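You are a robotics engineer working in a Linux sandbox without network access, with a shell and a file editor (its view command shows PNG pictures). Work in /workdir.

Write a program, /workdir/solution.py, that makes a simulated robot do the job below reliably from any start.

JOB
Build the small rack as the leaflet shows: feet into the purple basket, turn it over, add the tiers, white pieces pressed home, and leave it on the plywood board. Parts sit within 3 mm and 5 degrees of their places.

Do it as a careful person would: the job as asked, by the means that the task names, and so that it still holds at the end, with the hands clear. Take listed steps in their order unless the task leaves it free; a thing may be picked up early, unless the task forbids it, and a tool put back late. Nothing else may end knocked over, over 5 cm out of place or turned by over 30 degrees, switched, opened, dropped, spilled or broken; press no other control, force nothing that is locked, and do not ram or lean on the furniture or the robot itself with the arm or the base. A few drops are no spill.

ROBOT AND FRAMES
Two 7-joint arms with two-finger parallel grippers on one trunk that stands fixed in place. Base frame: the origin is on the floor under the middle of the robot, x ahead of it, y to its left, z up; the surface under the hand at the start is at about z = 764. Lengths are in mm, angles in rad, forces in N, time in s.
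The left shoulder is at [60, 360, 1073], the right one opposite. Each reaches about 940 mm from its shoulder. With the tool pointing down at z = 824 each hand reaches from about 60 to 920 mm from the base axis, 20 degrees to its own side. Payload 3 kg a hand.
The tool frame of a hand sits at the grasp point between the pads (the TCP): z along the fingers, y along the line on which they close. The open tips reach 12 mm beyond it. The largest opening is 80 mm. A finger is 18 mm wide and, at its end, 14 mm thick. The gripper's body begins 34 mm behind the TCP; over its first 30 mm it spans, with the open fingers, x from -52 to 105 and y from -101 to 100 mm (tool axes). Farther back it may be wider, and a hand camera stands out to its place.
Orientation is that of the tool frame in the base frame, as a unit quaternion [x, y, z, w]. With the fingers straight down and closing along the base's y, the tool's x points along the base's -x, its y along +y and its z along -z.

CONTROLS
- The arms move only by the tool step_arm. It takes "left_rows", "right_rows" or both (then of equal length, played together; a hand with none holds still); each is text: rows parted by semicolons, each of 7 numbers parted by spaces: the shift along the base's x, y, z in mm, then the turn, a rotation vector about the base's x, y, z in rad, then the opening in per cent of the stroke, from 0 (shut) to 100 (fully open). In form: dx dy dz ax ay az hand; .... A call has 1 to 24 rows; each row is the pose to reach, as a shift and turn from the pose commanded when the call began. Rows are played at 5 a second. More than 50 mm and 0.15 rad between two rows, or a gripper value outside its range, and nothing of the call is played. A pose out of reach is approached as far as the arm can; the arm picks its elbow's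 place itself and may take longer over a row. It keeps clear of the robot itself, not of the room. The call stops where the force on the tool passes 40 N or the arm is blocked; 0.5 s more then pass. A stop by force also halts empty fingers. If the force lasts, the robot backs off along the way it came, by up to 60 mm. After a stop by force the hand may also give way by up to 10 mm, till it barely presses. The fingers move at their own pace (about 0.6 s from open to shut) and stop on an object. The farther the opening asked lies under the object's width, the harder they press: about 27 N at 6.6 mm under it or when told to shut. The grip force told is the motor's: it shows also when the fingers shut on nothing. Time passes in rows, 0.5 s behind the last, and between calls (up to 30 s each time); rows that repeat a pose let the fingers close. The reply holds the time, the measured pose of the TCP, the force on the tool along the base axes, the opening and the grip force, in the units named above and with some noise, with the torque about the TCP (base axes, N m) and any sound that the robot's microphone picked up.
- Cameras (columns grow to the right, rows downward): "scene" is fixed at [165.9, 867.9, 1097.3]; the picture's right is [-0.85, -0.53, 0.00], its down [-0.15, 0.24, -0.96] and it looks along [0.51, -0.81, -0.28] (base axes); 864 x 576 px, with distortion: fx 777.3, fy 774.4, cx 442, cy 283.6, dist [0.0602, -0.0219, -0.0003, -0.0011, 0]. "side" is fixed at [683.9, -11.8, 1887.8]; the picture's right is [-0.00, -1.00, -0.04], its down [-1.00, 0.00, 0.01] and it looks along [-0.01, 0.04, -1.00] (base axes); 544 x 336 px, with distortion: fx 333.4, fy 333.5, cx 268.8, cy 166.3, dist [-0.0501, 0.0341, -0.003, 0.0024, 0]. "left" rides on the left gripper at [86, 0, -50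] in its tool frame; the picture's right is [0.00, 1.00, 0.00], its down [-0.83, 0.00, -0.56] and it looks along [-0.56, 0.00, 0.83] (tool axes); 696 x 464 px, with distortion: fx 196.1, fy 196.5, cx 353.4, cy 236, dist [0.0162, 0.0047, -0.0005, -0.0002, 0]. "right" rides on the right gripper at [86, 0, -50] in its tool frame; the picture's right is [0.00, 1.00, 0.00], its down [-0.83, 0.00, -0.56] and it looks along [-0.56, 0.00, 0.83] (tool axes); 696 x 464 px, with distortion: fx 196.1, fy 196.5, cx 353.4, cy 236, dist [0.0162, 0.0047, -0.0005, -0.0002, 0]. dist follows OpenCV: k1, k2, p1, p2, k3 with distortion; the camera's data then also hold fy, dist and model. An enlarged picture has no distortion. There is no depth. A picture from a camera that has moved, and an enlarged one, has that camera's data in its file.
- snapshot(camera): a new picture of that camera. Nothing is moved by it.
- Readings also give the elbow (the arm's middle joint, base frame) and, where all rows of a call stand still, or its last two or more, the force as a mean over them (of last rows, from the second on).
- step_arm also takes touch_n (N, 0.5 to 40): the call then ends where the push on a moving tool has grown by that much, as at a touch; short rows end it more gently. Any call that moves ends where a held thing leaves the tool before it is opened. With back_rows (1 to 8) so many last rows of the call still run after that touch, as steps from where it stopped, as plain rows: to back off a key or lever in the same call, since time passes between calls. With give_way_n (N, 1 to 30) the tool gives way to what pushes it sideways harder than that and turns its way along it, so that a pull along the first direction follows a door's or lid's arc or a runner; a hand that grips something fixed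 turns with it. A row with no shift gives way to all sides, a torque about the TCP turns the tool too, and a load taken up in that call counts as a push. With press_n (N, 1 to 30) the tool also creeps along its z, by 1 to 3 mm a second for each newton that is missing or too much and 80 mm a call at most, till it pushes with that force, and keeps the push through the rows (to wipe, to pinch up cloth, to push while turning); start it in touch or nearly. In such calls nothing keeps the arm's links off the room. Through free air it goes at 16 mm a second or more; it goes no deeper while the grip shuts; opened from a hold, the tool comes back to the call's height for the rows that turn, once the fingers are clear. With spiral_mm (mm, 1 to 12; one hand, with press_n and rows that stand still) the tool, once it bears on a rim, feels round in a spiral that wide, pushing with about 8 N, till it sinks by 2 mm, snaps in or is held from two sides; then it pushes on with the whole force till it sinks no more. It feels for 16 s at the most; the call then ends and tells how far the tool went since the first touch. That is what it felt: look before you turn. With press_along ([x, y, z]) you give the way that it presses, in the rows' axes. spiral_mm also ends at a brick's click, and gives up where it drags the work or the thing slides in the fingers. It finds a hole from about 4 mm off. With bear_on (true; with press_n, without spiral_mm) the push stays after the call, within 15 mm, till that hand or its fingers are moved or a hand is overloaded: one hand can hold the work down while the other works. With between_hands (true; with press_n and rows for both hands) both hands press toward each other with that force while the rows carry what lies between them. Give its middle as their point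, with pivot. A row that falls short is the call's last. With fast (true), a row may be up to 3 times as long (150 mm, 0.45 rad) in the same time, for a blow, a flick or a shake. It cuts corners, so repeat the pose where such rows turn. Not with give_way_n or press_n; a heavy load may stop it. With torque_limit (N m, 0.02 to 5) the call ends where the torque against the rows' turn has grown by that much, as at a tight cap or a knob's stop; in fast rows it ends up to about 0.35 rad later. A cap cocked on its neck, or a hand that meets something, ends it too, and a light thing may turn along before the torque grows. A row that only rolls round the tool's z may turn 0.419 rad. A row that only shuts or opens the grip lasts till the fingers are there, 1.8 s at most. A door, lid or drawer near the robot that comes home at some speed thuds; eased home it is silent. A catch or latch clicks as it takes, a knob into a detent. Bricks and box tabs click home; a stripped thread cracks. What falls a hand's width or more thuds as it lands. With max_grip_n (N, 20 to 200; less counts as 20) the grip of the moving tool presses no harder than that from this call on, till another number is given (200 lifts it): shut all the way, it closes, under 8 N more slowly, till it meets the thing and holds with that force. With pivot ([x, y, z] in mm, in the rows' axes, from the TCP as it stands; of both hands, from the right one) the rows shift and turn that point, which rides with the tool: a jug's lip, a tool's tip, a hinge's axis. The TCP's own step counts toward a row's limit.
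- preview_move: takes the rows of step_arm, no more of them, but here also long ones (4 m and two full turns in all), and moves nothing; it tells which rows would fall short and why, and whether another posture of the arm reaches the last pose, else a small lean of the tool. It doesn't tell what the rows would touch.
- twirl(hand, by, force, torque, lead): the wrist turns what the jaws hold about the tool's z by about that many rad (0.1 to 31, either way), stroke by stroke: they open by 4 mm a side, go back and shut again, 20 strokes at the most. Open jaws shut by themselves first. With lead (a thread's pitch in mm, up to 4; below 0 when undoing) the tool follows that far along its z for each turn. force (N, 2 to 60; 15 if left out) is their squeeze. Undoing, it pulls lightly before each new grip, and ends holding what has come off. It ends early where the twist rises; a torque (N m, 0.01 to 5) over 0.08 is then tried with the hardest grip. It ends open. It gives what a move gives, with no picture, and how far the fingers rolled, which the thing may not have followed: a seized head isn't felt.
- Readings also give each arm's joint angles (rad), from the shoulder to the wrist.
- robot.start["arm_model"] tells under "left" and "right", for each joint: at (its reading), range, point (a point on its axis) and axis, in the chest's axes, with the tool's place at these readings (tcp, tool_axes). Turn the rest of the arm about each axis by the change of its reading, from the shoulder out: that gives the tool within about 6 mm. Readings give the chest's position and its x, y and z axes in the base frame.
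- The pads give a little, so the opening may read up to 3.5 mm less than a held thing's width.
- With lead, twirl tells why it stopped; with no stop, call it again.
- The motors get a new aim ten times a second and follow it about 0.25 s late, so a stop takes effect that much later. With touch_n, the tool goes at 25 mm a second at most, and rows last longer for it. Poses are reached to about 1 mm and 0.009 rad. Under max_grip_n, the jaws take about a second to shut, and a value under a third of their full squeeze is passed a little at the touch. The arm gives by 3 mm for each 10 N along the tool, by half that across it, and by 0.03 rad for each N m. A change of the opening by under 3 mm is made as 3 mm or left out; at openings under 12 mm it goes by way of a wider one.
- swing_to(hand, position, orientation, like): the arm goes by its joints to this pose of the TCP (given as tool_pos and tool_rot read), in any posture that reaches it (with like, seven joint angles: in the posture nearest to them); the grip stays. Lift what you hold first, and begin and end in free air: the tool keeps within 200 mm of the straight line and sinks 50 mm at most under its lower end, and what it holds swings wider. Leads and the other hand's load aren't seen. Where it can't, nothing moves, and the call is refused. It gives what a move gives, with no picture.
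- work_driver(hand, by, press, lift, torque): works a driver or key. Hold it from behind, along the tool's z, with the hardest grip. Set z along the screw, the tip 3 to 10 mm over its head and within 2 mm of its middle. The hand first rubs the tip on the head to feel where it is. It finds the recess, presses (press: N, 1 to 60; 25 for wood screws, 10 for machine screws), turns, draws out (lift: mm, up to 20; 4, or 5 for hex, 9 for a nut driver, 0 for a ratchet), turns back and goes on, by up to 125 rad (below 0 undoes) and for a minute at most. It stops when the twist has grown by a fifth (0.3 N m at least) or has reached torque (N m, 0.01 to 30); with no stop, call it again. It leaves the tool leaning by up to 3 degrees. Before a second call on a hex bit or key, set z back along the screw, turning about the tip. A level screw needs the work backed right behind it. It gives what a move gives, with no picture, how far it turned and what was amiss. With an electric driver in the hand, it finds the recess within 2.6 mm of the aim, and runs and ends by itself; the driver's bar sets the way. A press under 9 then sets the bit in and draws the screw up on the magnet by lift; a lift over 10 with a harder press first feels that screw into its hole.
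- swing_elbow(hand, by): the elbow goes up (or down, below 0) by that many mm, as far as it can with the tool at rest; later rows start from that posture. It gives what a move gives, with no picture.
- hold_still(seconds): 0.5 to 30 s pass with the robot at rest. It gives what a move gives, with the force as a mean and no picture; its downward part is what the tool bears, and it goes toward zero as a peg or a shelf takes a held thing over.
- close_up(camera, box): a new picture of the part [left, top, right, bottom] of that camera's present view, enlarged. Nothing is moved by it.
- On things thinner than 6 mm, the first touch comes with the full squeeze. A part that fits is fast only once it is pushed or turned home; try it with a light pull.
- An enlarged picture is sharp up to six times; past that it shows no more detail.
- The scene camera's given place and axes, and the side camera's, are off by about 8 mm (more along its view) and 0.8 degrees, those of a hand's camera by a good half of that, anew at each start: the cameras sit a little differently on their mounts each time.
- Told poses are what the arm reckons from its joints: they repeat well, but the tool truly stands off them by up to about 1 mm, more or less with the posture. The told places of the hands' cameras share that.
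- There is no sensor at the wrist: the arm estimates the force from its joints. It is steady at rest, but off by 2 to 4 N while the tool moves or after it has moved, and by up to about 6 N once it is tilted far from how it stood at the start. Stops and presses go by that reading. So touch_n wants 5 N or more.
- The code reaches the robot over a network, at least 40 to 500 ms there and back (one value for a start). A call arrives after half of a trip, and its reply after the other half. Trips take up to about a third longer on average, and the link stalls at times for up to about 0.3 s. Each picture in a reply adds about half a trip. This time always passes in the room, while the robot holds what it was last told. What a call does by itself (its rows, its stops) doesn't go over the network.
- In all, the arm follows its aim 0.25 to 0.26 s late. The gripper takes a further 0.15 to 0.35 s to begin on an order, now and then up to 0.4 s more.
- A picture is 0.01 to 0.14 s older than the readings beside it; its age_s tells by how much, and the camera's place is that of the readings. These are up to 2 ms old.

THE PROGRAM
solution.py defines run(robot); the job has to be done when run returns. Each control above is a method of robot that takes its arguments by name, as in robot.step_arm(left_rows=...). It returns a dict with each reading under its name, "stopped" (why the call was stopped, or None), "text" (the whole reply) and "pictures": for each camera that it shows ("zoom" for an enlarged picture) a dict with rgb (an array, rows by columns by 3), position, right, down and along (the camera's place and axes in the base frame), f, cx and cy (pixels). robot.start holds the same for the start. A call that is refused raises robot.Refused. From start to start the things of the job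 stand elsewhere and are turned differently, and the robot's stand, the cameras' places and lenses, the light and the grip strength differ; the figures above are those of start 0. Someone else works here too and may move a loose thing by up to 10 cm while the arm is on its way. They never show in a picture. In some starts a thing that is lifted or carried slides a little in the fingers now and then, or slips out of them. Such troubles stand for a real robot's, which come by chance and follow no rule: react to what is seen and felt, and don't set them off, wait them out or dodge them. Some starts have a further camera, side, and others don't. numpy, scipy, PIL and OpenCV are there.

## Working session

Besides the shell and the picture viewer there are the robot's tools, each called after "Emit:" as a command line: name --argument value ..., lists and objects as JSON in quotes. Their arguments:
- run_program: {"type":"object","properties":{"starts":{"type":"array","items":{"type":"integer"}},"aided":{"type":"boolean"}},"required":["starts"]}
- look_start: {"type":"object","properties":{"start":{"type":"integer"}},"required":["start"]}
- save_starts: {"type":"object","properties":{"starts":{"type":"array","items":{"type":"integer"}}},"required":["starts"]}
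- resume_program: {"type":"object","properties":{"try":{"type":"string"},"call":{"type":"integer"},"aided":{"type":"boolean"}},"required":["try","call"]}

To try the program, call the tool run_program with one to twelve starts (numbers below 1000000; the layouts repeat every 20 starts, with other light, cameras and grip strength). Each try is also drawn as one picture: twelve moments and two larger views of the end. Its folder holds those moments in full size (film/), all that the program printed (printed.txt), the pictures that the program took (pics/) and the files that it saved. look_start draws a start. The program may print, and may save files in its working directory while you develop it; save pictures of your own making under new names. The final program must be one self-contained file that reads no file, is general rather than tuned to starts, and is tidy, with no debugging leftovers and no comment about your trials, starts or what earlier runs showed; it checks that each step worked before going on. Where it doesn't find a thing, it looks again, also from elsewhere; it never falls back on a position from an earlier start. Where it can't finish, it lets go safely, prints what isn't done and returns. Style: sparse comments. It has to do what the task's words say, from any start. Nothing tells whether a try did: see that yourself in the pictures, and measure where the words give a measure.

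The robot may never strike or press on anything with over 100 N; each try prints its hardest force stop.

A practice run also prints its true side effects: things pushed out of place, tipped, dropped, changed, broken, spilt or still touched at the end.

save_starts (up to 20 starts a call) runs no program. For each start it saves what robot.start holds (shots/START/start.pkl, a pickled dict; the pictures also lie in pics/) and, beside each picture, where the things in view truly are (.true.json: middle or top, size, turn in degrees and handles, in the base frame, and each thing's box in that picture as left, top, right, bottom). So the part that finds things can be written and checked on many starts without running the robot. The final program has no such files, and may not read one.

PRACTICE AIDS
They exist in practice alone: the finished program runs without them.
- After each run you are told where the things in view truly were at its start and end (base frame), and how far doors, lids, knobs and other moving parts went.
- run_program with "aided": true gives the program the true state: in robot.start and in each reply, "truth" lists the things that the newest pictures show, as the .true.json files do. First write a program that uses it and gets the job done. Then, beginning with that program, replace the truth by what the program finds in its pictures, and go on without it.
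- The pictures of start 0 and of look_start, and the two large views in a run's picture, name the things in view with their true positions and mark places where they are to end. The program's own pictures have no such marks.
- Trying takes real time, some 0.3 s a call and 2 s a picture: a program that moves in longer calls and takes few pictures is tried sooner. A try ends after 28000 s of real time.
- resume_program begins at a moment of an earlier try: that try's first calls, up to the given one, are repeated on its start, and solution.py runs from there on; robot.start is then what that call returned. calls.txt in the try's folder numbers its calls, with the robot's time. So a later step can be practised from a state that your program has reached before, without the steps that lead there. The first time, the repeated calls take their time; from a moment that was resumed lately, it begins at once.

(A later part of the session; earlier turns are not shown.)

```bash
cd /workdir; ls; ls -la dev dev_v1; cat mk.sh; wc -l dev/*.py
```

```text
__pycache__
dev
dev_v1
mk.sh
mont.py
pics
runs
shots
solution.py
start0
tmp
dev:
total 124
drwxr-xr-x  3 agent agent  4096 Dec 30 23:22 .
drwxr-xr-x 10 agent agent  4096 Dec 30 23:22 ..
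-rw-r--r--  1 agent agent  3178 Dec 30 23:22 a_geom.py
-rw-r--r--  1 agent agent  7785 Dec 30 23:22 b_models.py
-rw-r--r--  1 agent agent  4514 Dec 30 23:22 b_shapes.py
-rw-r--r--  1 agent agent  7523 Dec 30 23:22 c2_find.py
-rw-r--r--  1 agent agent  5406 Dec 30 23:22 c3_fallen.py
-rw-r--r--  1 agent agent 10696 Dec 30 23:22 c_vision.py
-rw-r--r--  1 agent agent  6702 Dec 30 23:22 d_arms.py
-rw-r--r--  1 agent agent  2054 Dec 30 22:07 dbg.py
-rw-r--r--  1 agent agent  1579 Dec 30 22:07 dry.py
-rw-r--r--  1 agent agent  3822 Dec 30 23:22 e_room.py
-rw-r--r--  1 agent agent 10512 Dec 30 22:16 f_bench.py
-rw-r--r--  1 agent agent 18205 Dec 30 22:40 g_build.py
-rw-r--r--  1 agent agent  1467 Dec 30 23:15 load.py
-rw-r--r--  1 agent agent  1171 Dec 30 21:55 mock.py
drwxr-xr-x  2 agent agent  4096 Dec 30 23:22 old
-rw-r--r--  1 agent agent   503 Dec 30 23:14 sheet.py

dev_v1:
total 160
drwxr-xr-x  2 agent agent  4096 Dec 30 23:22 .
drwxr-xr-x 10 agent agent  4096 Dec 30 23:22 ..
-rw-r--r--  1 agent agent  1294 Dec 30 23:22 a_geom.py
-rw-r--r--  1 agent agent  3418 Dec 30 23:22 b_models.py
-rw-r--r--  1 agent agent  3094 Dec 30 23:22 b_models_param.py
-rw-r--r--  1 agent agent  3474 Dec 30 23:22 b_shapes.py
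-rw-r--r--  1 agent agent  7669 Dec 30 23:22 c2_find.py
-rw-r--r--  1 agent agent  4389 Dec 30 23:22 c3_fallen.py
-rw-r--r--  1 agent agent 11887 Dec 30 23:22 c_vision.py
-rw-r--r--  1 agent agent  5818 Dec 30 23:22 d_arms.py
-rw-r--r--  1 agent agent  2054 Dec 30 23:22 dbg.py
-rw-r--r--  1 agent agent  1579 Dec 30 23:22 dry.py
-rw-r--r--  1 agent agent  3872 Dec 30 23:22 e_room.py
-rw-r--r--  1 agent agent  4796 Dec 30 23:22 exp2.py
-rw-r--r--  1 agent agent  5145 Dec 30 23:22 exp3.py
-rw-r--r--  1 agent agent  1909 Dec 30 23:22 exp_drop.py
-rw-r--r--  1 agent agent 10512 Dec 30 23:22 f_bench.py
-rw-r--r--  1 agent agent 18205 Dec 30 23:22 g_build.py
-rw-r--r--  1 agent agent   650 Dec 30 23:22 g_main.py
-rw-r--r--  1 agent agent  3137 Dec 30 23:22 lib0.py
-rw-r--r--  1 agent agent  3195 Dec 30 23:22 lib1.py
-rw-r--r--  1 agent agent  1467 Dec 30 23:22 load.py
-rw-r--r--  1 agent agent  2378 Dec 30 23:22 measure0.py
-rw-r--r--  1 agent agent  3940 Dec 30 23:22 measure1.py
-rw-r--r--  1 agent agent  1171 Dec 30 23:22 mock.py
-rw-r--r--  1 agent agent   503 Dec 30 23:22 sheet.py
-rw-r--r--  1 agent agent  1688 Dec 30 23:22 test1.py
cd /workdir/dev; cat a_geom.py b_shapes.py b_models.py c_vision.py c2_find.py c3_fallen.py d_arms.py e_room.py f_bench.py g_build.py dbg.py $1 > ../solution.py; python -m py_compile ../solution.py
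  116 dev/a_geom.py
  175 dev/b_models.py
  103 dev/b_shapes.py
  147 dev/c2_find.py
   97 dev/c3_fallen.py
  207 dev/c_vision.py
  147 dev/d_arms.py
   31 dev/dbg.py
   34 dev/dry.py
   77 dev/e_room.py
  206 dev/f_bench.py
  353 dev/g_build.py
   22 dev/load.py
   18 dev/mock.py
    7 dev/sheet.py
 1740 total
```

```bash
cd /workdir/dev; cat a_geom.py b_shapes.py b_models.py
```

```text
"""Builds the three-tier rack: parts are found by fitting their edges to the hand cameras' pictures."""

from collections import Counter, namedtuple
from functools import cached_property
from itertools import product

import cv2
import numpy as np
from scipy.ndimage import gaussian_filter
from scipy.optimize import least_squares, linear_sum_assignment
from scipy.spatial import ConvexHull, cKDTree
from scipy.spatial.transform import Rotation

# ---------------------------------------------------------------- poses

EX, EY, EZ = np.eye(3)


def pose(p=(0, 0, 0), R=None):
    T = np.eye(4)
    T[:3, 3] = p
    if R is not None:
        T[:3, :3] = R
    return T


def shift(x=0.0, y=0.0, z=0.0):
    return pose((x, y, z))


def turn(axis, degrees):
    i, j = {"x": (1, 2), "y": (2, 0), "z": (0, 1)}[axis]
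    T, angle = np.eye(4), np.radians(degrees)
    T[i, i], T[i, j], T[j, i], T[j, j] = np.cos(angle), -np.sin(angle), np.sin(angle), np.cos(angle)
    return T


DOWN, HALF_TURN = turn("y", 180), turn("z", 180)


def attitude(yaw=0.0, tilt=0.0, roll=0.0):
    """The tool pointing down, tilted forward, rolled sideways and turned about the vertical."""
    return turn("z", yaw) @ turn("x", roll) @ turn("y", -tilt) @ DOWN


def inv(T):
    return pose(-T[:3, :3].T @ T[:3, 3], T[:3, :3].T)


def apply(T, points):
    return np.asarray(points, float) @ T[:3, :3].T + T[:3, 3]


def rotvec(T):
    return Rotation.from_matrix(T[:3, :3]).as_rotvec()


def twist(v):
    return pose(v[:3], Rotation.from_rotvec(v[3:]).as_matrix())


def untwist(T):
    return np.r_[T[:3, 3], rotvec(T)]


def unit(v):
    return v / np.maximum(np.linalg.norm(v, axis=-1, keepdims=True), 1e-9)


def heading(T):
    return np.degrees(np.arctan2(T[1, 0], T[0, 0]))


def lean(T):
    return np.degrees(np.arccos(np.clip(T[2, 2], -1, 1)))


def is_level(T, degrees):
    return abs(lean(T) - 90) > 90 - degrees


def levelled(T):
    return pose(T[:3, 3]) @ turn("z", heading(T)) @ turn("x", 180 * (T[2, 2] < 0))


def apart(A, B):
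    cosine = ((A[:3, :3] * B[:3, :3]).sum() - 1) / 2
    return np.linalg.norm(A[:3, 3] - B[:3, 3]), np.degrees(np.arccos(np.clip(cosine, -1, 1)))


def alike(A, B, distance, angle):
    """Whether two poses of a part differ by less than this, a half turn aside."""
    return any(np.less(apart(T, B), (distance, angle)).all() for T in (A, A @ HALF_TURN))


def blend(A, B, share):
    R = Rotation.from_rotvec(share * rotvec(B @ inv(A))).as_matrix() @ A[:3, :3]
    return pose(A[:3, 3] + share * (B[:3, 3] - A[:3, 3]), R)


def subdivide(start, path, step, swing):
    rows = []
    for A, B in zip([start] + path, path):
        distance, angle = apart(A, B)
        count = max(1, int(np.ceil(distance / step)), int(np.ceil(angle / swing)))
        rows += [blend(A, B, (k + 1) / count) for k in range(count)]
    return rows


def lattice(*spans, pitch=20.0):
    axes = [np.linspace(low, high, int(np.ceil((high - low) / pitch)) + 1) for low, high in spans]
    return np.stack(np.meshgrid(*axes), -1).reshape(-1, 3)


def box(length, width, T=np.eye(4)):
    return apply(T, [(i * length / 2, j * width / 2, 0) for i in (-1, 1) for j in (-1, 1)])


# ---------------------------------------------------------------- the parts' shapes


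def faces(corners):
    return np.unique(ConvexHull(corners).equations.round(5), axis=0)


def within(planes, points, skin=0.0):
    return (points @ planes[:, :3].T + planes[:, 3]).max(1) < skin


class Shape:
    """Edges to look for, the convex solids that may hide them, and the ways to grip them."""

    def __init__(self, colour=None):
        self.colour = colour
        self.points, self.tangents = np.zeros((0, 3)), np.zeros((0, 3))
        self.rods, self.solids, self.hulls, self.windows, self.grips = [], [], [], [], []
        self.cavity = None

    def add(self, points, tangents):
        self.points = np.vstack([self.points, points])
        self.tangents = np.vstack([self.tangents, unit(np.broadcast_to(tangents, points.shape))])

    def line(self, a, b, count):
        a, b = np.array(a, float), np.array(b, float)
        self.add(a + np.outer((np.arange(count) + 0.5) / count, b - a), b - a)

    def outline(self, corners, counts):
        for a, b, count in zip(corners, np.roll(corners, -1, 0), counts):
            self.line(a, b, count)

    def oval(self, centre, u, v, count, span=(0, 360)):
        a = np.radians(span[0] + (np.arange(count) + 0.5) / count * (span[1] - span[0]))
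        c, s = np.cos(a)[:, None], np.sin(a)[:, None]
        self.add(np.array(centre) + c * u + s * v, c * v - s * u)

    def ring(self, x, y, z, r, count=16):
        self.oval((x, y, z), r * EX, r * EY, count)

    def solid(self, corners):
        corners = np.array(corners, float)
        self.solids.append(faces(corners))
        self.hulls.append(corners[ConvexHull(corners).vertices])

    def block(self, xs, ys, zs):
        self.solid(list(product(xs, ys, zs)))

    def rod(self, x, y, z0, z1, r, count):
        a = np.arange(12) * np.pi / 6
        self.solid([(x + r * np.cos(t), y + r * np.sin(t), z) for t in a for z in (z0, z1)])
        self.rods.append((x, y, z0, z1, r, count))

    def grip(self, point, closing, approach, depth, width, cost, tilts=(0,), seats=False):
        """Grips on one spot, both ways round and tilted about the line on which the fingers close."""
        frame = pose(point, np.array([np.cross(closing, approach), closing, approach]).T)
        for yaw, tilt in product((0, 180), tilts):
            T = frame @ turn("z", yaw) @ turn("y", -tilt) @ shift(z=depth - 0.1 * abs(tilt))
            self.grips.append(Grip(T, width, cost + 0.6 * abs(tilt), seats))

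    def edges(self, eye):
        """Edge points and their directions for an eye at this place."""
        points, tangents = [self.points], [self.tangents]
        for x, y, z0, z1, r, count in self.rods:
            towards = np.arctan2(eye[1] - y, eye[0] - x)
            half = np.arccos(min(1.0, r / max(np.hypot(eye[0] - x, eye[1] - y), 1e-6)))
            z = z0 + (np.arange(count) + 0.5) / count * (z1 - z0)
            for a in (towards - half, towards + half):
                points.append(np.c_[np.full(count, x + r * np.cos(a)), np.full(count, y + r * np.sin(a)), z])
                tangents.append(np.tile(EZ, (count, 1)))
        return np.vstack(points), np.vstack(tangents)

    @cached_property
    def cavity_faces(self):
        return faces(self.cavity)

    def solid_only(self, flags, points, skin):
        return flags if self.cavity is None else flags & ~within(self.cavity_faces, points, -skin)

    def contains(self, points, skin=0.0):
        return self.solid_only(np.any([within(planes, points, skin) for planes in self.solids], 0), points, skin)

    def hides(self, eye, points, skin=0.25):
        """Which points lie behind or inside this shape, seen from the eye."""
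        hidden = np.zeros(len(points), bool)
        rays = points - eye
        for planes in self.solids:
            start = planes[:, :3] @ eye + planes[:, 3] + skin
            slope = rays @ planes[:, :3].T
            t = -start / np.where(np.abs(slope) < 1e-9, 1e-9, slope)
            enter = np.where(slope < 0, t, 0).max(1)
            leave = np.where(slope >= 0, t, 1).min(1)
            hidden |= np.maximum(enter, 0) < np.minimum(leave, 1)
        return self.solid_only(hidden, points, 1.0)

    @cached_property
    def cloud(self):
        """Points spread through the shape."""
        corners = np.vstack(self.hulls)
        points = lattice(*zip(corners.min(0), corners.max(0)), pitch=3)
        return np.vstack([points[self.contains(points, 0.5)], corners, self.points])


Grip = namedtuple("Grip", "T width cost seats")

COLOURS = ("purple", "pink", "blue")
SOCKET_X, SOCKET_Y = 85.0, 52.0
BOSS, TUB, PEG = 27.0, 46.0, 11.0
POST = {"foot": 45.0, "side": 75.0, "handle": 22.0}
RAIL = {"foot": 34.0, "side": 72.0, "handle": 44.0}
RAIL_GRIP_DEPTH = {"foot": 0.0, "side": 3.5, "handle": 5.0}


def octagon(a, b, cut, z):
    return np.array([(a, b - cut, z), (a - cut, b, z), (cut - a, b, z), (-a, b - cut, z),
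                     (-a, cut - b, z), (cut - a, -b, z), (a - cut, -b, z), (a, cut - b, z)], float)


def basket_shape(colour):
    """Origin in the middle of the rim's top, x along the basket, z out of it."""
    s = Shape(colour)
    for i in (-1, 1):
        for j in (-1, 1):
            x, y = i * SOCKET_X, j * SOCKET_Y
            s.rod(x, y, -BOSS, 0, 9.35, 5)
            s.ring(x, y, 0, 6.6)
            s.ring(x, y, -BOSS, 5.65, 12)
            s.ring(x, y, 0.3 - BOSS, 9.3)
            outward = np.degrees(np.arctan2(j, i))
            s.oval((x, y, -0.4), 9.35 * EX, 9.35 * EY, 8, (outward - 70, outward + 70))
        for z in (-1.6, -10.0):
            s.line((-76, 61.55 * i, z), (76, 61.55 * i, z), 22)
            s.line((94.55 * i, -43, z), (94.55 * i, 43, z), 14)
    mouth, floor = octagon(77.9, 53.9, 16.8, 0), octagon(72.2, 48.05, 14.5, -TUB)
    s.outline(mouth, [3, 18, 3, 12] * 2)
    s.outline(floor, [3, 18, 3, 12] * 2)
    s.solid(np.vstack([octagon(80, 56, 17, -0.01), floor]))
    s.solid(np.vstack([octagon(94.5, 61.5, 8, -1.6), octagon(94.5, 61.5, 8, -10), octagon(91.5, 58.5, 8, 0)]))
    s.cavity = np.vstack([mouth + 2 * EZ, octagon(70.2, 46, 14, 2 - TUB)])
    add_basket_grips(s)
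    return s


def add_basket_grips(s):
    cosine, sine = np.cos(np.radians(9)), np.sin(np.radians(9))
    for out, along, rim, floor, width, cost in ((EY, EX, 55.5, 48, 16, 0), (EX, EY, 84, 76, 26, 25)):
        for way in (out, -out):
            for offset in (0, -30, 30) if cost == 0 else (0,):
                s.grip(rim * way + offset * along - 8 * EZ, cosine * way - sine * EZ, -sine * way - cosine * EZ, 0,
                       width, cost + 0.5 * abs(offset), (-20, 0, 20), seats=True)
            s.grip(floor * way - TUB / 2 * EZ, EZ, -way, 0, TUB, 20, (-20, 0, 20))
    for i, j in product((-1, 1), repeat=2):
        s.grip((i * SOCKET_X, j * SOCKET_Y, -BOSS), unit(i * EX - j * EY), EZ, 2, 19, 25)


def piece_shape(kind):
    """Origin midway between the shoulders of the lower pegs, x along the piece, z up its posts."""
    s = Shape("white")
    post, rail = POST[kind], RAIL[kind]
    add_piece_grips(s, kind)
    for x in (-SOCKET_Y, SOCKET_Y):
        s.rod(x, 0, 0, post, 7.55, int(post / 5))
        s.ring(x, 0, 0.6, 7.55)
        s.ring(x, 0, post - 0.6, 7.55)
        s.rod(x, 0, -7, 0, 4.4, 3)
        s.ring(x, 0, 0.2 - PEG, 2.9, 8)
        if kind == "side":
            s.rod(x, 0, post, post + 7, 4.4, 3)
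            s.ring(x, 0, post + PEG - 0.2, 2.9, 8)
    if kind == "handle":
        arch = [(51.2 * np.cos(a), 17.2 + 26.8 * np.sin(a)) for a in np.linspace(0, np.pi, 13)]
        s.solid([(x, y, z) for x, z in arch + [(-45, 3.9), (45, 3.9)] for y in (-3.05, 3.05)])
        s.windows = [(0, 22, 12), (-16, 21, 9), (16, 21, 9)]
        for y in (-3.05, 3.05):
            s.oval((0, y, 17.2), 51.2 * EX, 26.8 * EZ, 24, (18, 162))
            s.oval((0, y, 15.7), 29.4 * EX, 16.2 * EZ, 12, (20, 160))
            s.line((-43, y, 3.9), (43, y, 3.9), 16)
            s.line((-24, y, 15.1), (24, y, 15.1), 8)
        return s
    s.block((-45, 45), (-1.25, 1.25), (3.3, rail))
    s.block((-45, 45), (-3, 3), (rail - (7 if kind == "side" else 4), rail))
    s.block((-45, 45), (-3, 3), (3.3, 5.8))
    s.windows = [(x, 18.1, 10.4) for x in (-29, 0, 29)]
    if kind == "side":
        s.windows = [(0, 36.1, 24.8)] + [(x, z, 7.4) for x in (-35, 35) for z in (19, 53)]
    for j in (-1, 1):
        s.line((-43, 3 * j, rail), (43, 3 * j, rail), 16)
        s.line((-43, 3 * j, 3.3), (43, 3 * j, 3.3), 16)
        for x, z, r in s.windows:
            s.oval((x, 1.25 * j, z), r * EX, r * EZ, 4 * int(r / 4.9))
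    return s


def add_piece_grips(s, kind):
    post, rail, depth = POST[kind], RAIL[kind], RAIL_GRIP_DEPTH[kind]
    for x in (0, -14, 14):
        s.grip((x, 0, rail), EY, -EZ, depth, 6, 0.8 * abs(x), (-28, -14, 0, 7, 14, 21, 28, 40), seats=True)
        s.grip((1.5 * x, 0, 3.3), EY, EZ, 2, 6, 10, (-25, 0, 25))
    for face in (EY, -EY):
        for x in (0, -14, 14) if kind == "handle" else (0, -28, 28):
            s.grip((x, 0, (rail + 3.3) / 2), EZ, face, -6.5, rail - 3.3, 0, (-15, 0, 15, 30))
    stubs = [(-10.3, -1, 9)] + {"foot": [(post, 1, 15)], "side": [(post + 10.3, 1, 9)], "handle": []}[kind]
    for x in (-SOCKET_Y, SOCKET_Y):
        s.grip((x, 0, post / 2), EY, -np.sign(x) * EX, 0, 15, 15, (-40, -20, 0, 20, 40))
        for z, outward, width in stubs:
            for face in (EY, -EY):
                s.grip((x, 0, z), EX, face, -6.5, width, 15, (-15, 0, 15))
            s.grip((x, 0, z - 9 * outward), EX, -outward * EZ, -12, width, 20, (-15, 0, 15))


def hand_shape(gap):
    s = Shape()
    for j in (-1, 1):
        inner = j * max(gap / 2 - 0.3, 0)
        s.block((-10.5, 10.5), (inner, inner + j * 15.5), (-14, 13.5))
        s.solid([(x, inner + j * y, z) for x in (-12, 12) for y, z in ((1, -10), (16, -6), (1, -36), (30, -36))])
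    s.block((-33, 33), (-103, 103), (-130, -33))
    return s


SHAPES = {**{colour: basket_shape(colour) for colour in COLOURS}, **{kind: piece_shape(kind) for kind in POST}}


class Body:
    """Rigid group of shapes; its pose is in the base frame, or in the tool frame of the hand that holds it."""

    def __init__(self, name, T, members=None):
        self.name, self.T = name, T
        self.members = members or [(SHAPES[name], np.eye(4))]
        self.hand = None
        self.lost = self.fallen = self.snapped = False
        self.failures = Counter()

    def world(self, tools=None):
        return self.T if self.hand is None else tools[self.hand] @ self.T

    def hides(self, view, points):
        T, hidden = self.world(view.tools), np.zeros(len(points), bool)
        for shape, place in self.members:
            back = inv(T @ place)
            hidden |= shape.hides(apply(back, view.eye), apply(back, points))
        return hidden

    def contains(self, points):
        return np.any([shape.contains(apply(inv(self.T @ place), points)) for shape, place in self.members], 0)

    def edges(self, view):
        T, points, tangents = self.world(view.tools), [], []
        for shape, place in self.members:
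            p, t = shape.edges(apply(inv(T @ place), view.eye))
            points.append(apply(place, p))
            tangents.append(t @ place[:3, :3].T)
        return np.vstack(points), np.vstack(tangents)

    def hulls(self, tools=None, colour=None):
        T = self.world(tools)
        return [apply(T @ place, hull) for shape, place in self.members for hull in shape.hulls
                if colour in (None, shape.colour)]

    def corners(self, tools=None):
        return np.vstack(self.hulls(tools))

    def bounds(self):
        """Lowest and highest corner of the body's box, in its own frame."""
        corners = np.vstack([apply(place, hull) for shape, place in self.members for hull in shape.hulls])
        return np.array([corners.min(0), corners.max(0)])

    def middle(self, tools=None):
        return apply(self.world(tools), self.bounds().mean(0))

    def cloud(self):
        return np.vstack([apply(self.T @ place, shape.cloud) for shape, place in self.members])

    def grips(self):
        return [grip._replace(T=place @ grip.T, seats=grip.seats and k == 0)
                for k, (shape, place) in enumerate(self.members) for grip in shape.grips]
```

```bash
cd /workdir/dev; cat c_vision.py c2_find.py c3_fallen.py
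```

```text
# ---------------------------------------------------------------- fitting shapes to pictures


class Lens:
    """A camera's data as told, with corrections for its mount and its colour cast."""

    def __init__(self, picture, tool=None):
        self.picture = {key: value for key, value in picture.items() if key != "rgb"}
        self.size = np.array(picture["rgb"].shape[1::-1], float)
        self.mount = None if tool is None else inv(tool) @ told_pose(picture)
        self.fix = np.eye(4)
        colours = picture["rgb"].reshape(-1, 3) + 1.0
        low, high = np.percentile(colours.min(1), [65, 95])
        pale = colours[(colours.min(1) >= low) & (colours.min(1) <= high)]
        cast = np.median(pale / pale.mean(1, keepdims=True), 0)
        self.gains = (np.array([179, 168, 163]) / cast / np.median(pale.mean(1))).astype(np.float32)


def told_pose(picture):
    u, _, vt = np.linalg.svd(np.array([picture["right"], picture["down"], picture["along"]], float).T)
    return pose(picture["position"], u @ vt)


def pixels(picture, points):
    """Picture positions of points given in the camera's axes."""
    x, y = (points[..., i] / np.maximum(points[..., 2], 1e-3) for i in (0, 1))
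    if picture.get("dist") is not None:
        k1, k2, p1, p2, k3 = picture["dist"]
        r2 = np.minimum(x * x + y * y, 8.0)
        radial = 1 + r2 * (k1 + r2 * (k2 + r2 * k3))
        x, y = (x * radial + 2 * p1 * x * y + p2 * (r2 + 2 * x * x),
                y * radial + 2 * p2 * x * y + p1 * (r2 + 2 * y * y))
    return np.stack([picture["f"] * x + picture["cx"], picture.get("fy", picture["f"]) * y + picture["cy"]], -1)


def sample(image, uv, outside=0.0):
    uv = np.clip(uv, -1e4, 1e4).astype(np.float32)
    return cv2.remap(image, uv[..., 0], uv[..., 1], cv2.INTER_LINEAR, borderValue=(outside,) * 4)


class View:
    def __init__(self, picture, lens, tools, gaps):
        self.picture, self.lens, self.tools = picture, lens, tools
        self.rgb = picture["rgb"] * lens.gains
        self.told = told_pose(picture)
        self.hands = [Body(hand, tools[hand], [(hand_shape(gaps[hand]), np.eye(4))]) for hand in tools]
        rgb = cv2.GaussianBlur(self.rgb, (0, 0), 0.8)
        total = rgb.sum(2) + 40
        self.features = np.dstack([1.5 * np.sqrt(total / 765), (rgb[..., 0] - rgb[..., 1]) / total,
                                   (rgb[..., 2] - rgb[..., 1]) / total])
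        self.ridges, self.tints = {}, {}

    @property
    def T(self):
        return self.told @ self.lens.fix

    @property
    def eye(self):
        return self.T[:3, 3]

    def project(self, points):
        return pixels(self.picture, apply(inv(self.T), points))

    def covers(self, points, border=3):
        local = apply(inv(self.T), points)
        uv = pixels(self.picture, local)
        size = np.array(self.rgb.shape[1::-1])
        return (local[..., 2] > 15) & np.all((uv > border) & (uv < size - 1 - border), -1)

    def visible_edges(self, body, others):
        """The body's edge points in sight (in its own frame) and their normals in the picture."""
        points, tangents = body.edges(self)
        T = body.world(self.tools)
        keep = np.nonzero(self.covers(apply(T, points)))[0]
        for blocker in [body] + [b for b in others if b is not body and not b.lost] + self.hands:
            if len(keep):
                keep = keep[~blocker.hides(self, apply(T, points[keep]))]
        points, tangents = points[keep], tangents[keep]
        along = self.project(apply(T, points + 0.3 * tangents)) - self.project(apply(T, points))
        return points, unit(along)[:, ::-1] * [1, -1]

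    def contrast(self, uv, normals, reach):
        """Places and strengths of the picture's edges along each normal."""
        steps = np.arange(-reach - 1, reach + 1.01, 0.5)
        line = sample(self.features, uv[:, None] + steps[None, :, None] * normals[:, None], np.nan)
        g = np.nan_to_num(np.linalg.norm(line[:, 2:] - line[:, :-2], axis=2))
        before, at, after = g[:, :-2], g[:, 1:-1], g[:, 2:]
        peak = (at > before) & (at >= after) & (before > 0) & (after > 0)
        place = steps[2:-2] + np.clip(0.25 * (before - after) / np.minimum(before - 2 * at + after, -1e-9), -0.5, 0.5)
        return place, peak * at ** 2 / (at ** 2 + 0.03 ** 2)

    def ridge_maps(self, blur):
        """Edge strength for eight directions, spread by so many pixels."""
        blur = float(np.clip(round(blur), 1, 6))
        if blur not in self.ridges:
            dx, dy = (cv2.Sobel(self.features, cv2.CV_32F, *d, scale=1 / 8) for d in ((1, 0), (0, 1)))
            xx, xy, yy = (dx * dx).sum(2), (dx * dy).sum(2), (dy * dy).sum(2)
            maps = []
            for a in np.arange(8) * np.pi / 4:
                g = np.maximum((xx - yy) * np.float32(np.cos(a)) + 2 * xy * np.float32(np.sin(a)) - 0.5 * (xx + yy), 0)
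                g = g / (xx + yy + 0.03 ** 2)
                maps.append(cv2.GaussianBlur(g, (0, 0), blur) - cv2.blur(g, (int(8 * blur) + 5,) * 2))
            self.ridges[blur] = np.array(maps)
        return self.ridges[blur]


def grid(**ranges):
    """Pose offsets: for each named axis (x, y, z in mm; rx, ry, rz in degrees) a reach and a step."""
    axes = [np.arange(-ranges[k][0], ranges[k][0] + 1e-6, ranges[k][1]) if k in ranges else np.zeros(1)
            for k in ("x", "y", "z", "rx", "ry", "rz")]
    return np.stack(np.meshgrid(*axes, indexing="ij"), -1).reshape(-1, 6) * np.r_[1, 1, 1, [np.pi / 180] * 3]


def scatter(count, mm, degrees):
    """Pose offsets spread at random over all six axes."""
    return np.random.default_rng(0).normal(size=(count, 6)) * np.repeat([mm, np.radians(degrees)], 3)


def search(views, body, others, offsets, blur_mm, count):
    """The few distinct offset poses at which most of the body's edges meet edges of the pictures."""
    turns = Rotation.from_rotvec(offsets[:, 3:]).as_matrix().astype(np.float32)
    score = np.zeros(len(offsets))
    for view in views:
        points, normals = view.visible_edges(body, others)
        if len(points) < 10:
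            continue
        stride = 1 + len(points) // 260
        points, normals = points[::stride].astype(np.float32), normals[::stride]
        local = inv(view.T) @ body.world(view.tools)
        maps = view.ridge_maps(blur_mm * view.picture["f"] / np.median(apply(local, points)[:, 2]))
        bins = np.round(np.arctan2(normals[:, 1], normals[:, 0]) * 8 / np.pi).astype(int) % 8
        for k in range(0, len(offsets), 2000):
            moved = points @ turns[k:k + 2000].transpose(0, 2, 1) + offsets[k:k + 2000, None, :3]
            u, v = np.moveaxis(np.round(pixels(view.picture, apply(local, moved))), -1, 0)
            inside = (u >= 0) & (v >= 0) & (u < maps.shape[2]) & (v < maps.shape[1])
            found = maps[bins, np.where(inside, v, 0).astype(int), np.where(inside, u, 0).astype(int)]
            score[k:k + 2000] += (found * inside).sum(1) * stride
    poses = []
    while len(poses) < count and score.max() > -np.inf:
        best = offsets[score.argmax()]
        poses.append(body.T @ twist(best))
        score[np.linalg.norm((offsets - best) * np.r_[1, 1, 1, 60, 60, 60], axis=1) < 3.1 * blur_mm] = -np.inf
    return poses


def fit(views, bodies, spreads, others=(), lenses=(), widths=(4.0, 2.5, 1.5, 1.0)):
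    """Adjusts the bodies' poses (and the lenses' mounts) till their edges lie on those of the pictures.

    A spread says how far each axis (mm, degrees) is expected to change. Returns for each body and view
    how many edge points were in sight and how many of them met an edge."""
    others = list(bodies) + [b for b in others if b not in bodies]
    starts = [b.T for b in bodies] + [np.eye(4)] * len(lenses)
    spread = np.array(list(spreads) + [(5, 5, 5, 0.5, 0.5, 0.5)] * len(lenses), float)
    prior = 0.25 / (spread * np.r_[1, 1, 1, [np.pi / 180] * 3]).ravel() ** 2
    tally = np.zeros((len(bodies), len(views), 2))
    for width in widths:
        matches = []
        for i, body in enumerate(bodies):
            for j, view in enumerate(views):
                points, normals = view.visible_edges(body, others)
                if len(points) >= 5:
                    uv = view.project(apply(body.world(view.tools), points))
                    matches.append((i, j, points, normals, uv, *view.contrast(uv, normals, round(3 * width + 1))))
        for _ in range(3):
            now = [b.T for b in bodies] + [lens.fix for lens in lenses]
            H = np.diag(prior)
            pull = -prior * np.concatenate([untwist(inv(a) @ b) for a, b in zip(starts, now)])
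            for i, j, points, normals, uv, place, strength in matches:
                view = views[j]
                local = inv(view.T) @ bodies[i].world(view.tools)
                seen = apply(local, points)
                miss = place - ((pixels(view.picture, seen) - uv) * normals).sum(1)[:, None]
                vote = strength * np.exp(-0.5 * (miss / (1.3 * width)) ** 2)
                best = (np.arange(len(points)), vote.argmax(1))
                miss, weight = miss[best], vote[best] / (1 + (miss[best] / width) ** 2)
                tally[i, j] = len(points), ((np.abs(miss) < 1.3) & (strength[best] > 0.15)).sum()
                slope = np.c_[normals, -(normals * seen[:, :2]).sum(1) / seen[:, 2]] * view.picture["f"] / seen[:, 2:]
                J = np.zeros((len(points), len(prior)))
                own = slope @ local[:3, :3]
                J[:, 6 * i:6 * i + 6] = np.c_[own, np.cross(points, own)]
                if view.lens in lenses:
                    k = 6 * (len(bodies) + lenses.index(view.lens))
                    J[:, k:k + 6] = -np.c_[slope, np.cross(seen, slope)]
                H = H + 0.2 * J.T @ (J * weight[:, None])
                pull = pull + 0.2 * J.T @ (weight * miss)
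            step = np.linalg.solve(H, pull).reshape(-1, 6)
            for body, v in zip(bodies, step):
                body.T = body.T @ twist(v)
            for lens, v in zip(lenses, step[len(bodies):]):
                lens.fix = lens.fix @ twist(v)
    return tally


def match(tally):
    """Share of the edge points in sight that met an edge."""
    return tally[..., 1].sum() / max(tally[..., 0].sum(), 40)


def locate(views, body, others, offsets, spread, blur_mm=1.0, count=3):
    """Sets the body to the best of the fits that begin at likely offsets; returns its match."""
    trials = []
    for body.T in [body.T] + search(views, body, others, offsets, blur_mm, count):
        trials.append((match(fit(views, [body], [spread], others)), body.T))
    share, body.T = max(trials, key=lambda trial: trial[0] + 0.05 * (trial is trials[0]))
    return share


# ---------------------------------------------------------------- finding things by their colour

HUES = {"purple": (280, 24), "pink": (338, 17), "blue": (211, 18), "wood": (29, 13)}
BOARD = (840.0, 330.0)


def tint(view, colour):
    """How much each pixel has of this colour, from 0 to 1."""
    if colour not in view.tints:
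        rgb = cv2.GaussianBlur(view.rgb / 255, (0, 0), 0.7)
        hue, saturation, value = cv2.split(cv2.cvtColor(rgb, cv2.COLOR_RGB2HSV))
        if colour == "white":
            share = np.minimum((0.36 - saturation) / 0.16, (value - 0.16) / 0.1)
        else:
            middle, width = HUES[colour]
            off = np.abs((hue - middle + 180) % 360 - 180)
            share = np.minimum(np.minimum((width - off) / 5, (saturation - 0.22) / 0.12), (value - 0.08) / 0.06)
        view.tints[colour] = np.clip(share, 0, 1)
    return view.tints[colour]


class Chart:
    """Level grid of cells around a point."""

    def __init__(self, middle, reach, cell):
        self.cell = cell
        counts = np.ceil(np.broadcast_to(reach, 2) / cell).astype(int)
        self.corner = np.asarray(middle[:2], float) - counts * cell
        self.xy = self.corner + cell * np.stack(np.meshgrid(*(np.arange(2 * n + 1) for n in counts)), -1)
        self.shape = self.xy.shape[:2]

    def cells(self, points):
        return (np.asarray(points)[..., :2] - self.corner) / self.cell

    def fill(self, image, points, value):
        outline = cv2.convexHull(np.round(self.cells(points) * 8).astype(np.int32))
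        return cv2.fillConvexPoly(image, outline, value, shift=3)

    def shadow(self, view, body, z):
        """The cells at height z that lie in line with the body, seen from the camera."""
        image, eye = np.zeros(self.shape, np.float32), view.eye
        for hull in body.hulls(view.tools):
            depth = eye[2] - hull[:, 2:]
            if depth.min() > 5:
                self.fill(image, eye + (hull - eye) * (eye[2] - z) / depth, 1.0)
        return image

    def colour(self, view, colour, z):
        """The colour's share in each cell at height z, and whether the camera sees that cell."""
        points = np.dstack([self.xy, np.full(self.shape, z)])
        seen = view.covers(points)
        coarse = points[::3, ::3]
        hidden = np.any([hand.hides(view, coarse.reshape(-1, 3)) for hand in view.hands], 0).reshape(coarse.shape[:2])
        seen &= ~hidden.repeat(3, 0).repeat(3, 1)[:self.shape[0], :self.shape[1]]
        return sample(tint(view, colour), view.project(points)) * seen, seen.astype(np.float32)

    def mean_colour(self, views, colour, z):
        share, seen = np.sum([self.colour(view, colour, z) for view in views], 0)
        return share / np.maximum(seen, 1)

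    def peaks(self, score, least, spacing, most):
        score, found = score.copy(), []
        while len(found) < most and score.max() > least:
            found.append(np.unravel_index(score.argmax(), self.shape))
            score[np.linalg.norm(self.xy - self.xy[found[-1]], axis=2) < spacing] = -np.inf
        return found


def mean_over(chart, image, size, T):
    """For each cell, the image's mean over a rectangle of this size and this pose about the cell."""
    window = Chart((0, 0), np.abs(box(*size, T)[:, :2]).max(0), chart.cell)
    kernel = window.fill(np.zeros(window.shape, np.float32), box(*size, T), 1.0)
    return cv2.filter2D(image, -1, kernel / kernel.sum(), borderType=cv2.BORDER_CONSTANT)


def best_heading(score_at, yaws):
    scores = np.array([score_at(turn("z", yaw)) for yaw in yaws])
    return scores.max(0), yaws[scores.argmax(0)]


def find_board(views, near, z):
    """The pose of the board that lies under this point, and how clearly it stands out."""
    chart = Chart(near, 900, 5.0)
    wood = sum(chart.mean_colour(views, colour, z) for colour in HUES)
    framed = np.add(BOARD, 60)
    gain = framed.prod() / (framed.prod() - np.prod(BOARD))
    score, yaw = best_heading(lambda T: gain * (mean_over(chart, wood, BOARD, T) - mean_over(chart, wood, framed, T)),
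                              np.arange(0, 180, 2))
    offset, angle = chart.xy - near[:2], np.radians(yaw)
    across = offset[..., 1] * np.cos(angle) - offset[..., 0] * np.sin(angle)
    score[(np.abs(across) > BOARD[1] / 2) | (np.linalg.norm(offset, axis=2) > BOARD[0] / 2)] = 0
    best = np.unravel_index(score.argmax(), chart.shape)
    return shift(*chart.xy[best], z) @ turn("z", yaw[best]), score[best]


def match_outline(views, colour, near, rests, reach, yaws):
    """The resting pose near this point whose outline covers that colour best, and how well it does."""
    z = np.mean([apply(rest, np.vstack(SHAPES[colour].hulls))[:, 2].mean() for rest in rests])
    chart, window = Chart(near, 150 + reach, 3.0), Chart(near, 150, 3.0)
    layers = [(view, *chart.colour(view, colour, z)) for view in views]
    layers = [layer for layer in layers if layer[2].mean() > 0.2]
    best, best_score = None, 0.0
    for rest in rests if layers else []:
        for yaw in yaws:
            body, sums = Body(colour, shift(*near[:2]) @ turn("z", yaw) @ rest), 0
            for view, share, seen in layers:
                inside = window.shadow(view, body, z)
                around = cv2.dilate(inside, np.ones((9, 9), np.uint8)) - inside
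                sums = sums + np.array([cv2.matchTemplate(image, part / max(part.sum(), 1), cv2.TM_CCORR)
                                        for part in (inside, around) for image in (share, seen)])
            score = sums[0] / np.maximum(sums[1], 0.7) - sums[2] / np.maximum(sums[3], 0.01)
            row, column = np.unravel_index(score.argmax(), score.shape)
            if score[row, column] > best_score:
                slide = chart.corner - window.corner + chart.cell * np.array([column, row])
                best, best_score = shift(*slide) @ body.T, score[row, column]
    return best, best_score


def find_basket(views, colour, near, reach, rests):
    chart = Chart(near, reach, 6.0)
    patch = cv2.GaussianBlur(chart.mean_colour(views, colour, np.mean([rest[2, 3] for rest in rests])), (0, 0), 6)
    guesses = [match_outline(views, colour, chart.xy[peak], rests, 45, np.arange(0, 180, 7.5))
               for peak in chart.peaks(patch, 0.2, 110, 3)]
    return sorted((guess for guess in guesses if guess[1] > 0.3), key=lambda guess: -guess[1])


def find_standing(views, board, z):
    """Poses of the thin white upright things on the board, clearest first."""
    chart = Chart(board[:3, 3], np.abs(box(*BOARD, pose(R=board[:3, :3]))[:, :2]).max(0) + 30, 2.0)
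    share, seen = np.moveaxis(np.array([chart.colour(view, "white", z + 5) for view in views]), 1, 0)
    white = (np.where(seen > 0, share, 1).min(0) + share.sum(0) / np.maximum(seen.sum(0), 1)) / 2 * seen.max(0)

    def ridge(T):
        flanks = [mean_over(chart, white, (100, 12), T @ shift(y=y)) for y in (-16, 16)]
        ends = [mean_over(chart, white, (12, 5), T @ shift(x=x)) for x in (-70, 70)]
        return mean_over(chart, white, (116, 5), T) - np.maximum(*flanks) - 0.1 * sum(ends)

    score, yaw = best_heading(ridge, np.arange(0, 180, 3))
    score *= chart.fill(np.zeros(chart.shape, np.float32), box(*np.subtract(BOARD, 30), board), 1.0)
    poses = []
    while score.max() > 0.15 and len(poses) < 14:
        peak = np.unravel_index(score.argmax(), chart.shape)
        poses.append(shift(*chart.xy[peak], z) @ turn("z", yaw[peak]))
        chart.fill(score, box(220, 36, poses[-1]), 0.0)
    return poses


# ---------------------------------------------------------------- finding things in any attitude

FREE = (5, 5, 5, 5, 5, 5)


def silhouette(view, hulls):
    image = np.zeros(view.rgb.shape[:2], np.uint8)
    for hull in hulls:
        ahead = hull[apply(inv(view.T), hull)[:, 2] > 5]
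        if len(ahead) > 2:
            cv2.fillConvexPoly(image, cv2.convexHull(np.clip(view.project(ahead), -9e3, 9e3).astype(np.int32)), 1)
    return cv2.dilate(image, np.ones((5, 5), np.uint8)) > 0


def evidence(view, colour, known, board):
    """For each pixel, how much it speaks for (1) or against (-1) a further thing of this colour."""
    share = tint(view, colour)
    hiding = silhouette(view, [hull for body in known for hull in body.hulls(view.tools)])
    explained = silhouette(view, [hull for body in known for hull in body.hulls(view.tools, colour)])
    if colour == "white":
        tiles = lattice(*[(30 - size / 2, size / 2 - 30) for size in BOARD], (0, 0), pitch=60)
        explained |= ~hiding & ~silhouette(view, [box(56, 56, board @ pose(p)) for p in tiles])
    votes = share * np.where(explained, 0.2, 1) - (1 - share) * np.where(hiding, 0.4, 1)
    return np.float32(votes * ~silhouette(view, [hull for hand in view.hands for hull in hand.hulls()]))


class Volume:
    """How much each small cube around a spot looks, from all sides, like part of an unknown thing."""

    cell = 4.0

    def __init__(self, views, colour, known, board, near, reach):
        self.low = np.r_[near[:2] - reach, board[2, 3] - 12]
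        size = np.ceil(np.array([2 * reach, 2 * reach, 360]) / self.cell).astype(int)
        self.votes = np.zeros(size, np.float32)
        floor = self.low + self.cell * np.moveaxis(np.indices((size[0], size[1], 1)), 0, -1)[:, :, 0]
        for view in views:
            image = evidence(view, colour, known, board)
            for k in range(size[2]):
                self.votes[:, :, k] += sample(image, view.project(floor + k * self.cell * EZ)) / len(views)
        self.votes[:, :, 0] = -1

    def mean_at(self, votes, points, centres, turns):
        at = points @ turns.as_matrix().transpose(0, 2, 1) + centres[:, None]
        index = np.clip(np.round((at - self.low) / self.cell).astype(int), 0, np.subtract(votes.shape, 1))
        return votes[tuple(np.moveaxis(index, -1, 0))].mean(1)

    def likely_poses(self, shape, count):
        """Distinct poses in which the shape fills the likely cubes best, by hill climbing from random ones."""
        rng, points = np.random.default_rng(0), shape.cloud
        for x, z, r in shape.windows:
            points = points[np.hypot(points[:, 0] - x, points[:, 2] - z) > r + 1]
        middle = points.mean(0)
        points = rng.choice(points, 160) - middle
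        soft = gaussian_filter(self.votes, 1.3)
        weights = np.float64(gaussian_filter(np.maximum(self.votes, 0) ** 2, 5)).ravel() ** 3 + 1e-30
        seeds = rng.choice(len(weights), 30000, p=weights / weights.sum())
        centres = self.low + self.cell * np.c_[np.unravel_index(seeds, soft.shape)]
        turns = Rotation.from_quat(rng.normal(size=(len(seeds), 4)))
        scores = np.concatenate([self.mean_at(soft, points, centres[k:k + 5000], turns[k:k + 5000])
                                 for k in range(0, len(seeds), 5000)])
        best = np.argsort(-scores)[:200]
        for stride in np.geomspace(9, 1, 20):
            steps = rng.normal(size=(len(best), 24, 6)) * stride * np.repeat([1, 0.025], 3)
            steps[:, 0] = 0
            steps, parents = steps.reshape(-1, 6), best.repeat(24)
            centres, turns = centres[parents] + steps[:, :3], Rotation.from_rotvec(steps[:, 3:]) * turns[parents]
            scores = self.mean_at(soft if stride > 4 else self.votes, points, centres, turns)
            best = scores.reshape(-1, 24).argmax(1) + 24 * np.arange(len(best))
        poses = []
        for k in best[np.argsort(-scores[best])]:
            T = pose(centres[k], turns[k].as_matrix()) @ shift(*-middle)
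            if len(poses) < count and scores[k] > 0 and not any(alike(T, other, 14, 18) for other in poses):
                poses.append(T)
        return poses


def find_anyhow(views, thing, known, board, near, reach):
    """The match and pose of the best sighting of a thing that may lie in any way near this point."""
    def settled(T):
        trial = Body(thing.name, T, thing.members)
        trial.T = search(views, trial, known, scatter(6000, 5, 5), 3.0, 1)[0]
        share = locate(views, trial, known, scatter(3000, 2.5, 2.5), FREE, 1.5, 1)
        points = trial.cloud()[::7]
        buried = np.any([body.contains(points) for body in known if not body.hand] + [points[:, 2] < board[2, 3] - 12], 0)
        return share * (buried.mean() < 0.15), trial.T

    shape, place = ([member for member in thing.members if member[0].colour != "white"] or thing.members)[-1]
    volume = Volume(views, shape.colour, known, board, near, reach)
    trials = [(0.0, thing.T)] + [settled(T @ inv(place)) for T in volume.likely_poses(shape, 10)]
    LOG("  trials", thing.name, np.round([trial[0] for trial in trials[1:]], 2))
    middle = shift(z=np.vstack(shape.hulls)[:, 2].mean())
    for _, T in sorted(trials, key=lambda trial: -trial[0])[:2]:
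        trials += [settled(T), settled(T @ place @ middle @ turn("x", 180) @ inv(place @ middle))]
    return max(trials, key=lambda trial: trial[0])
```

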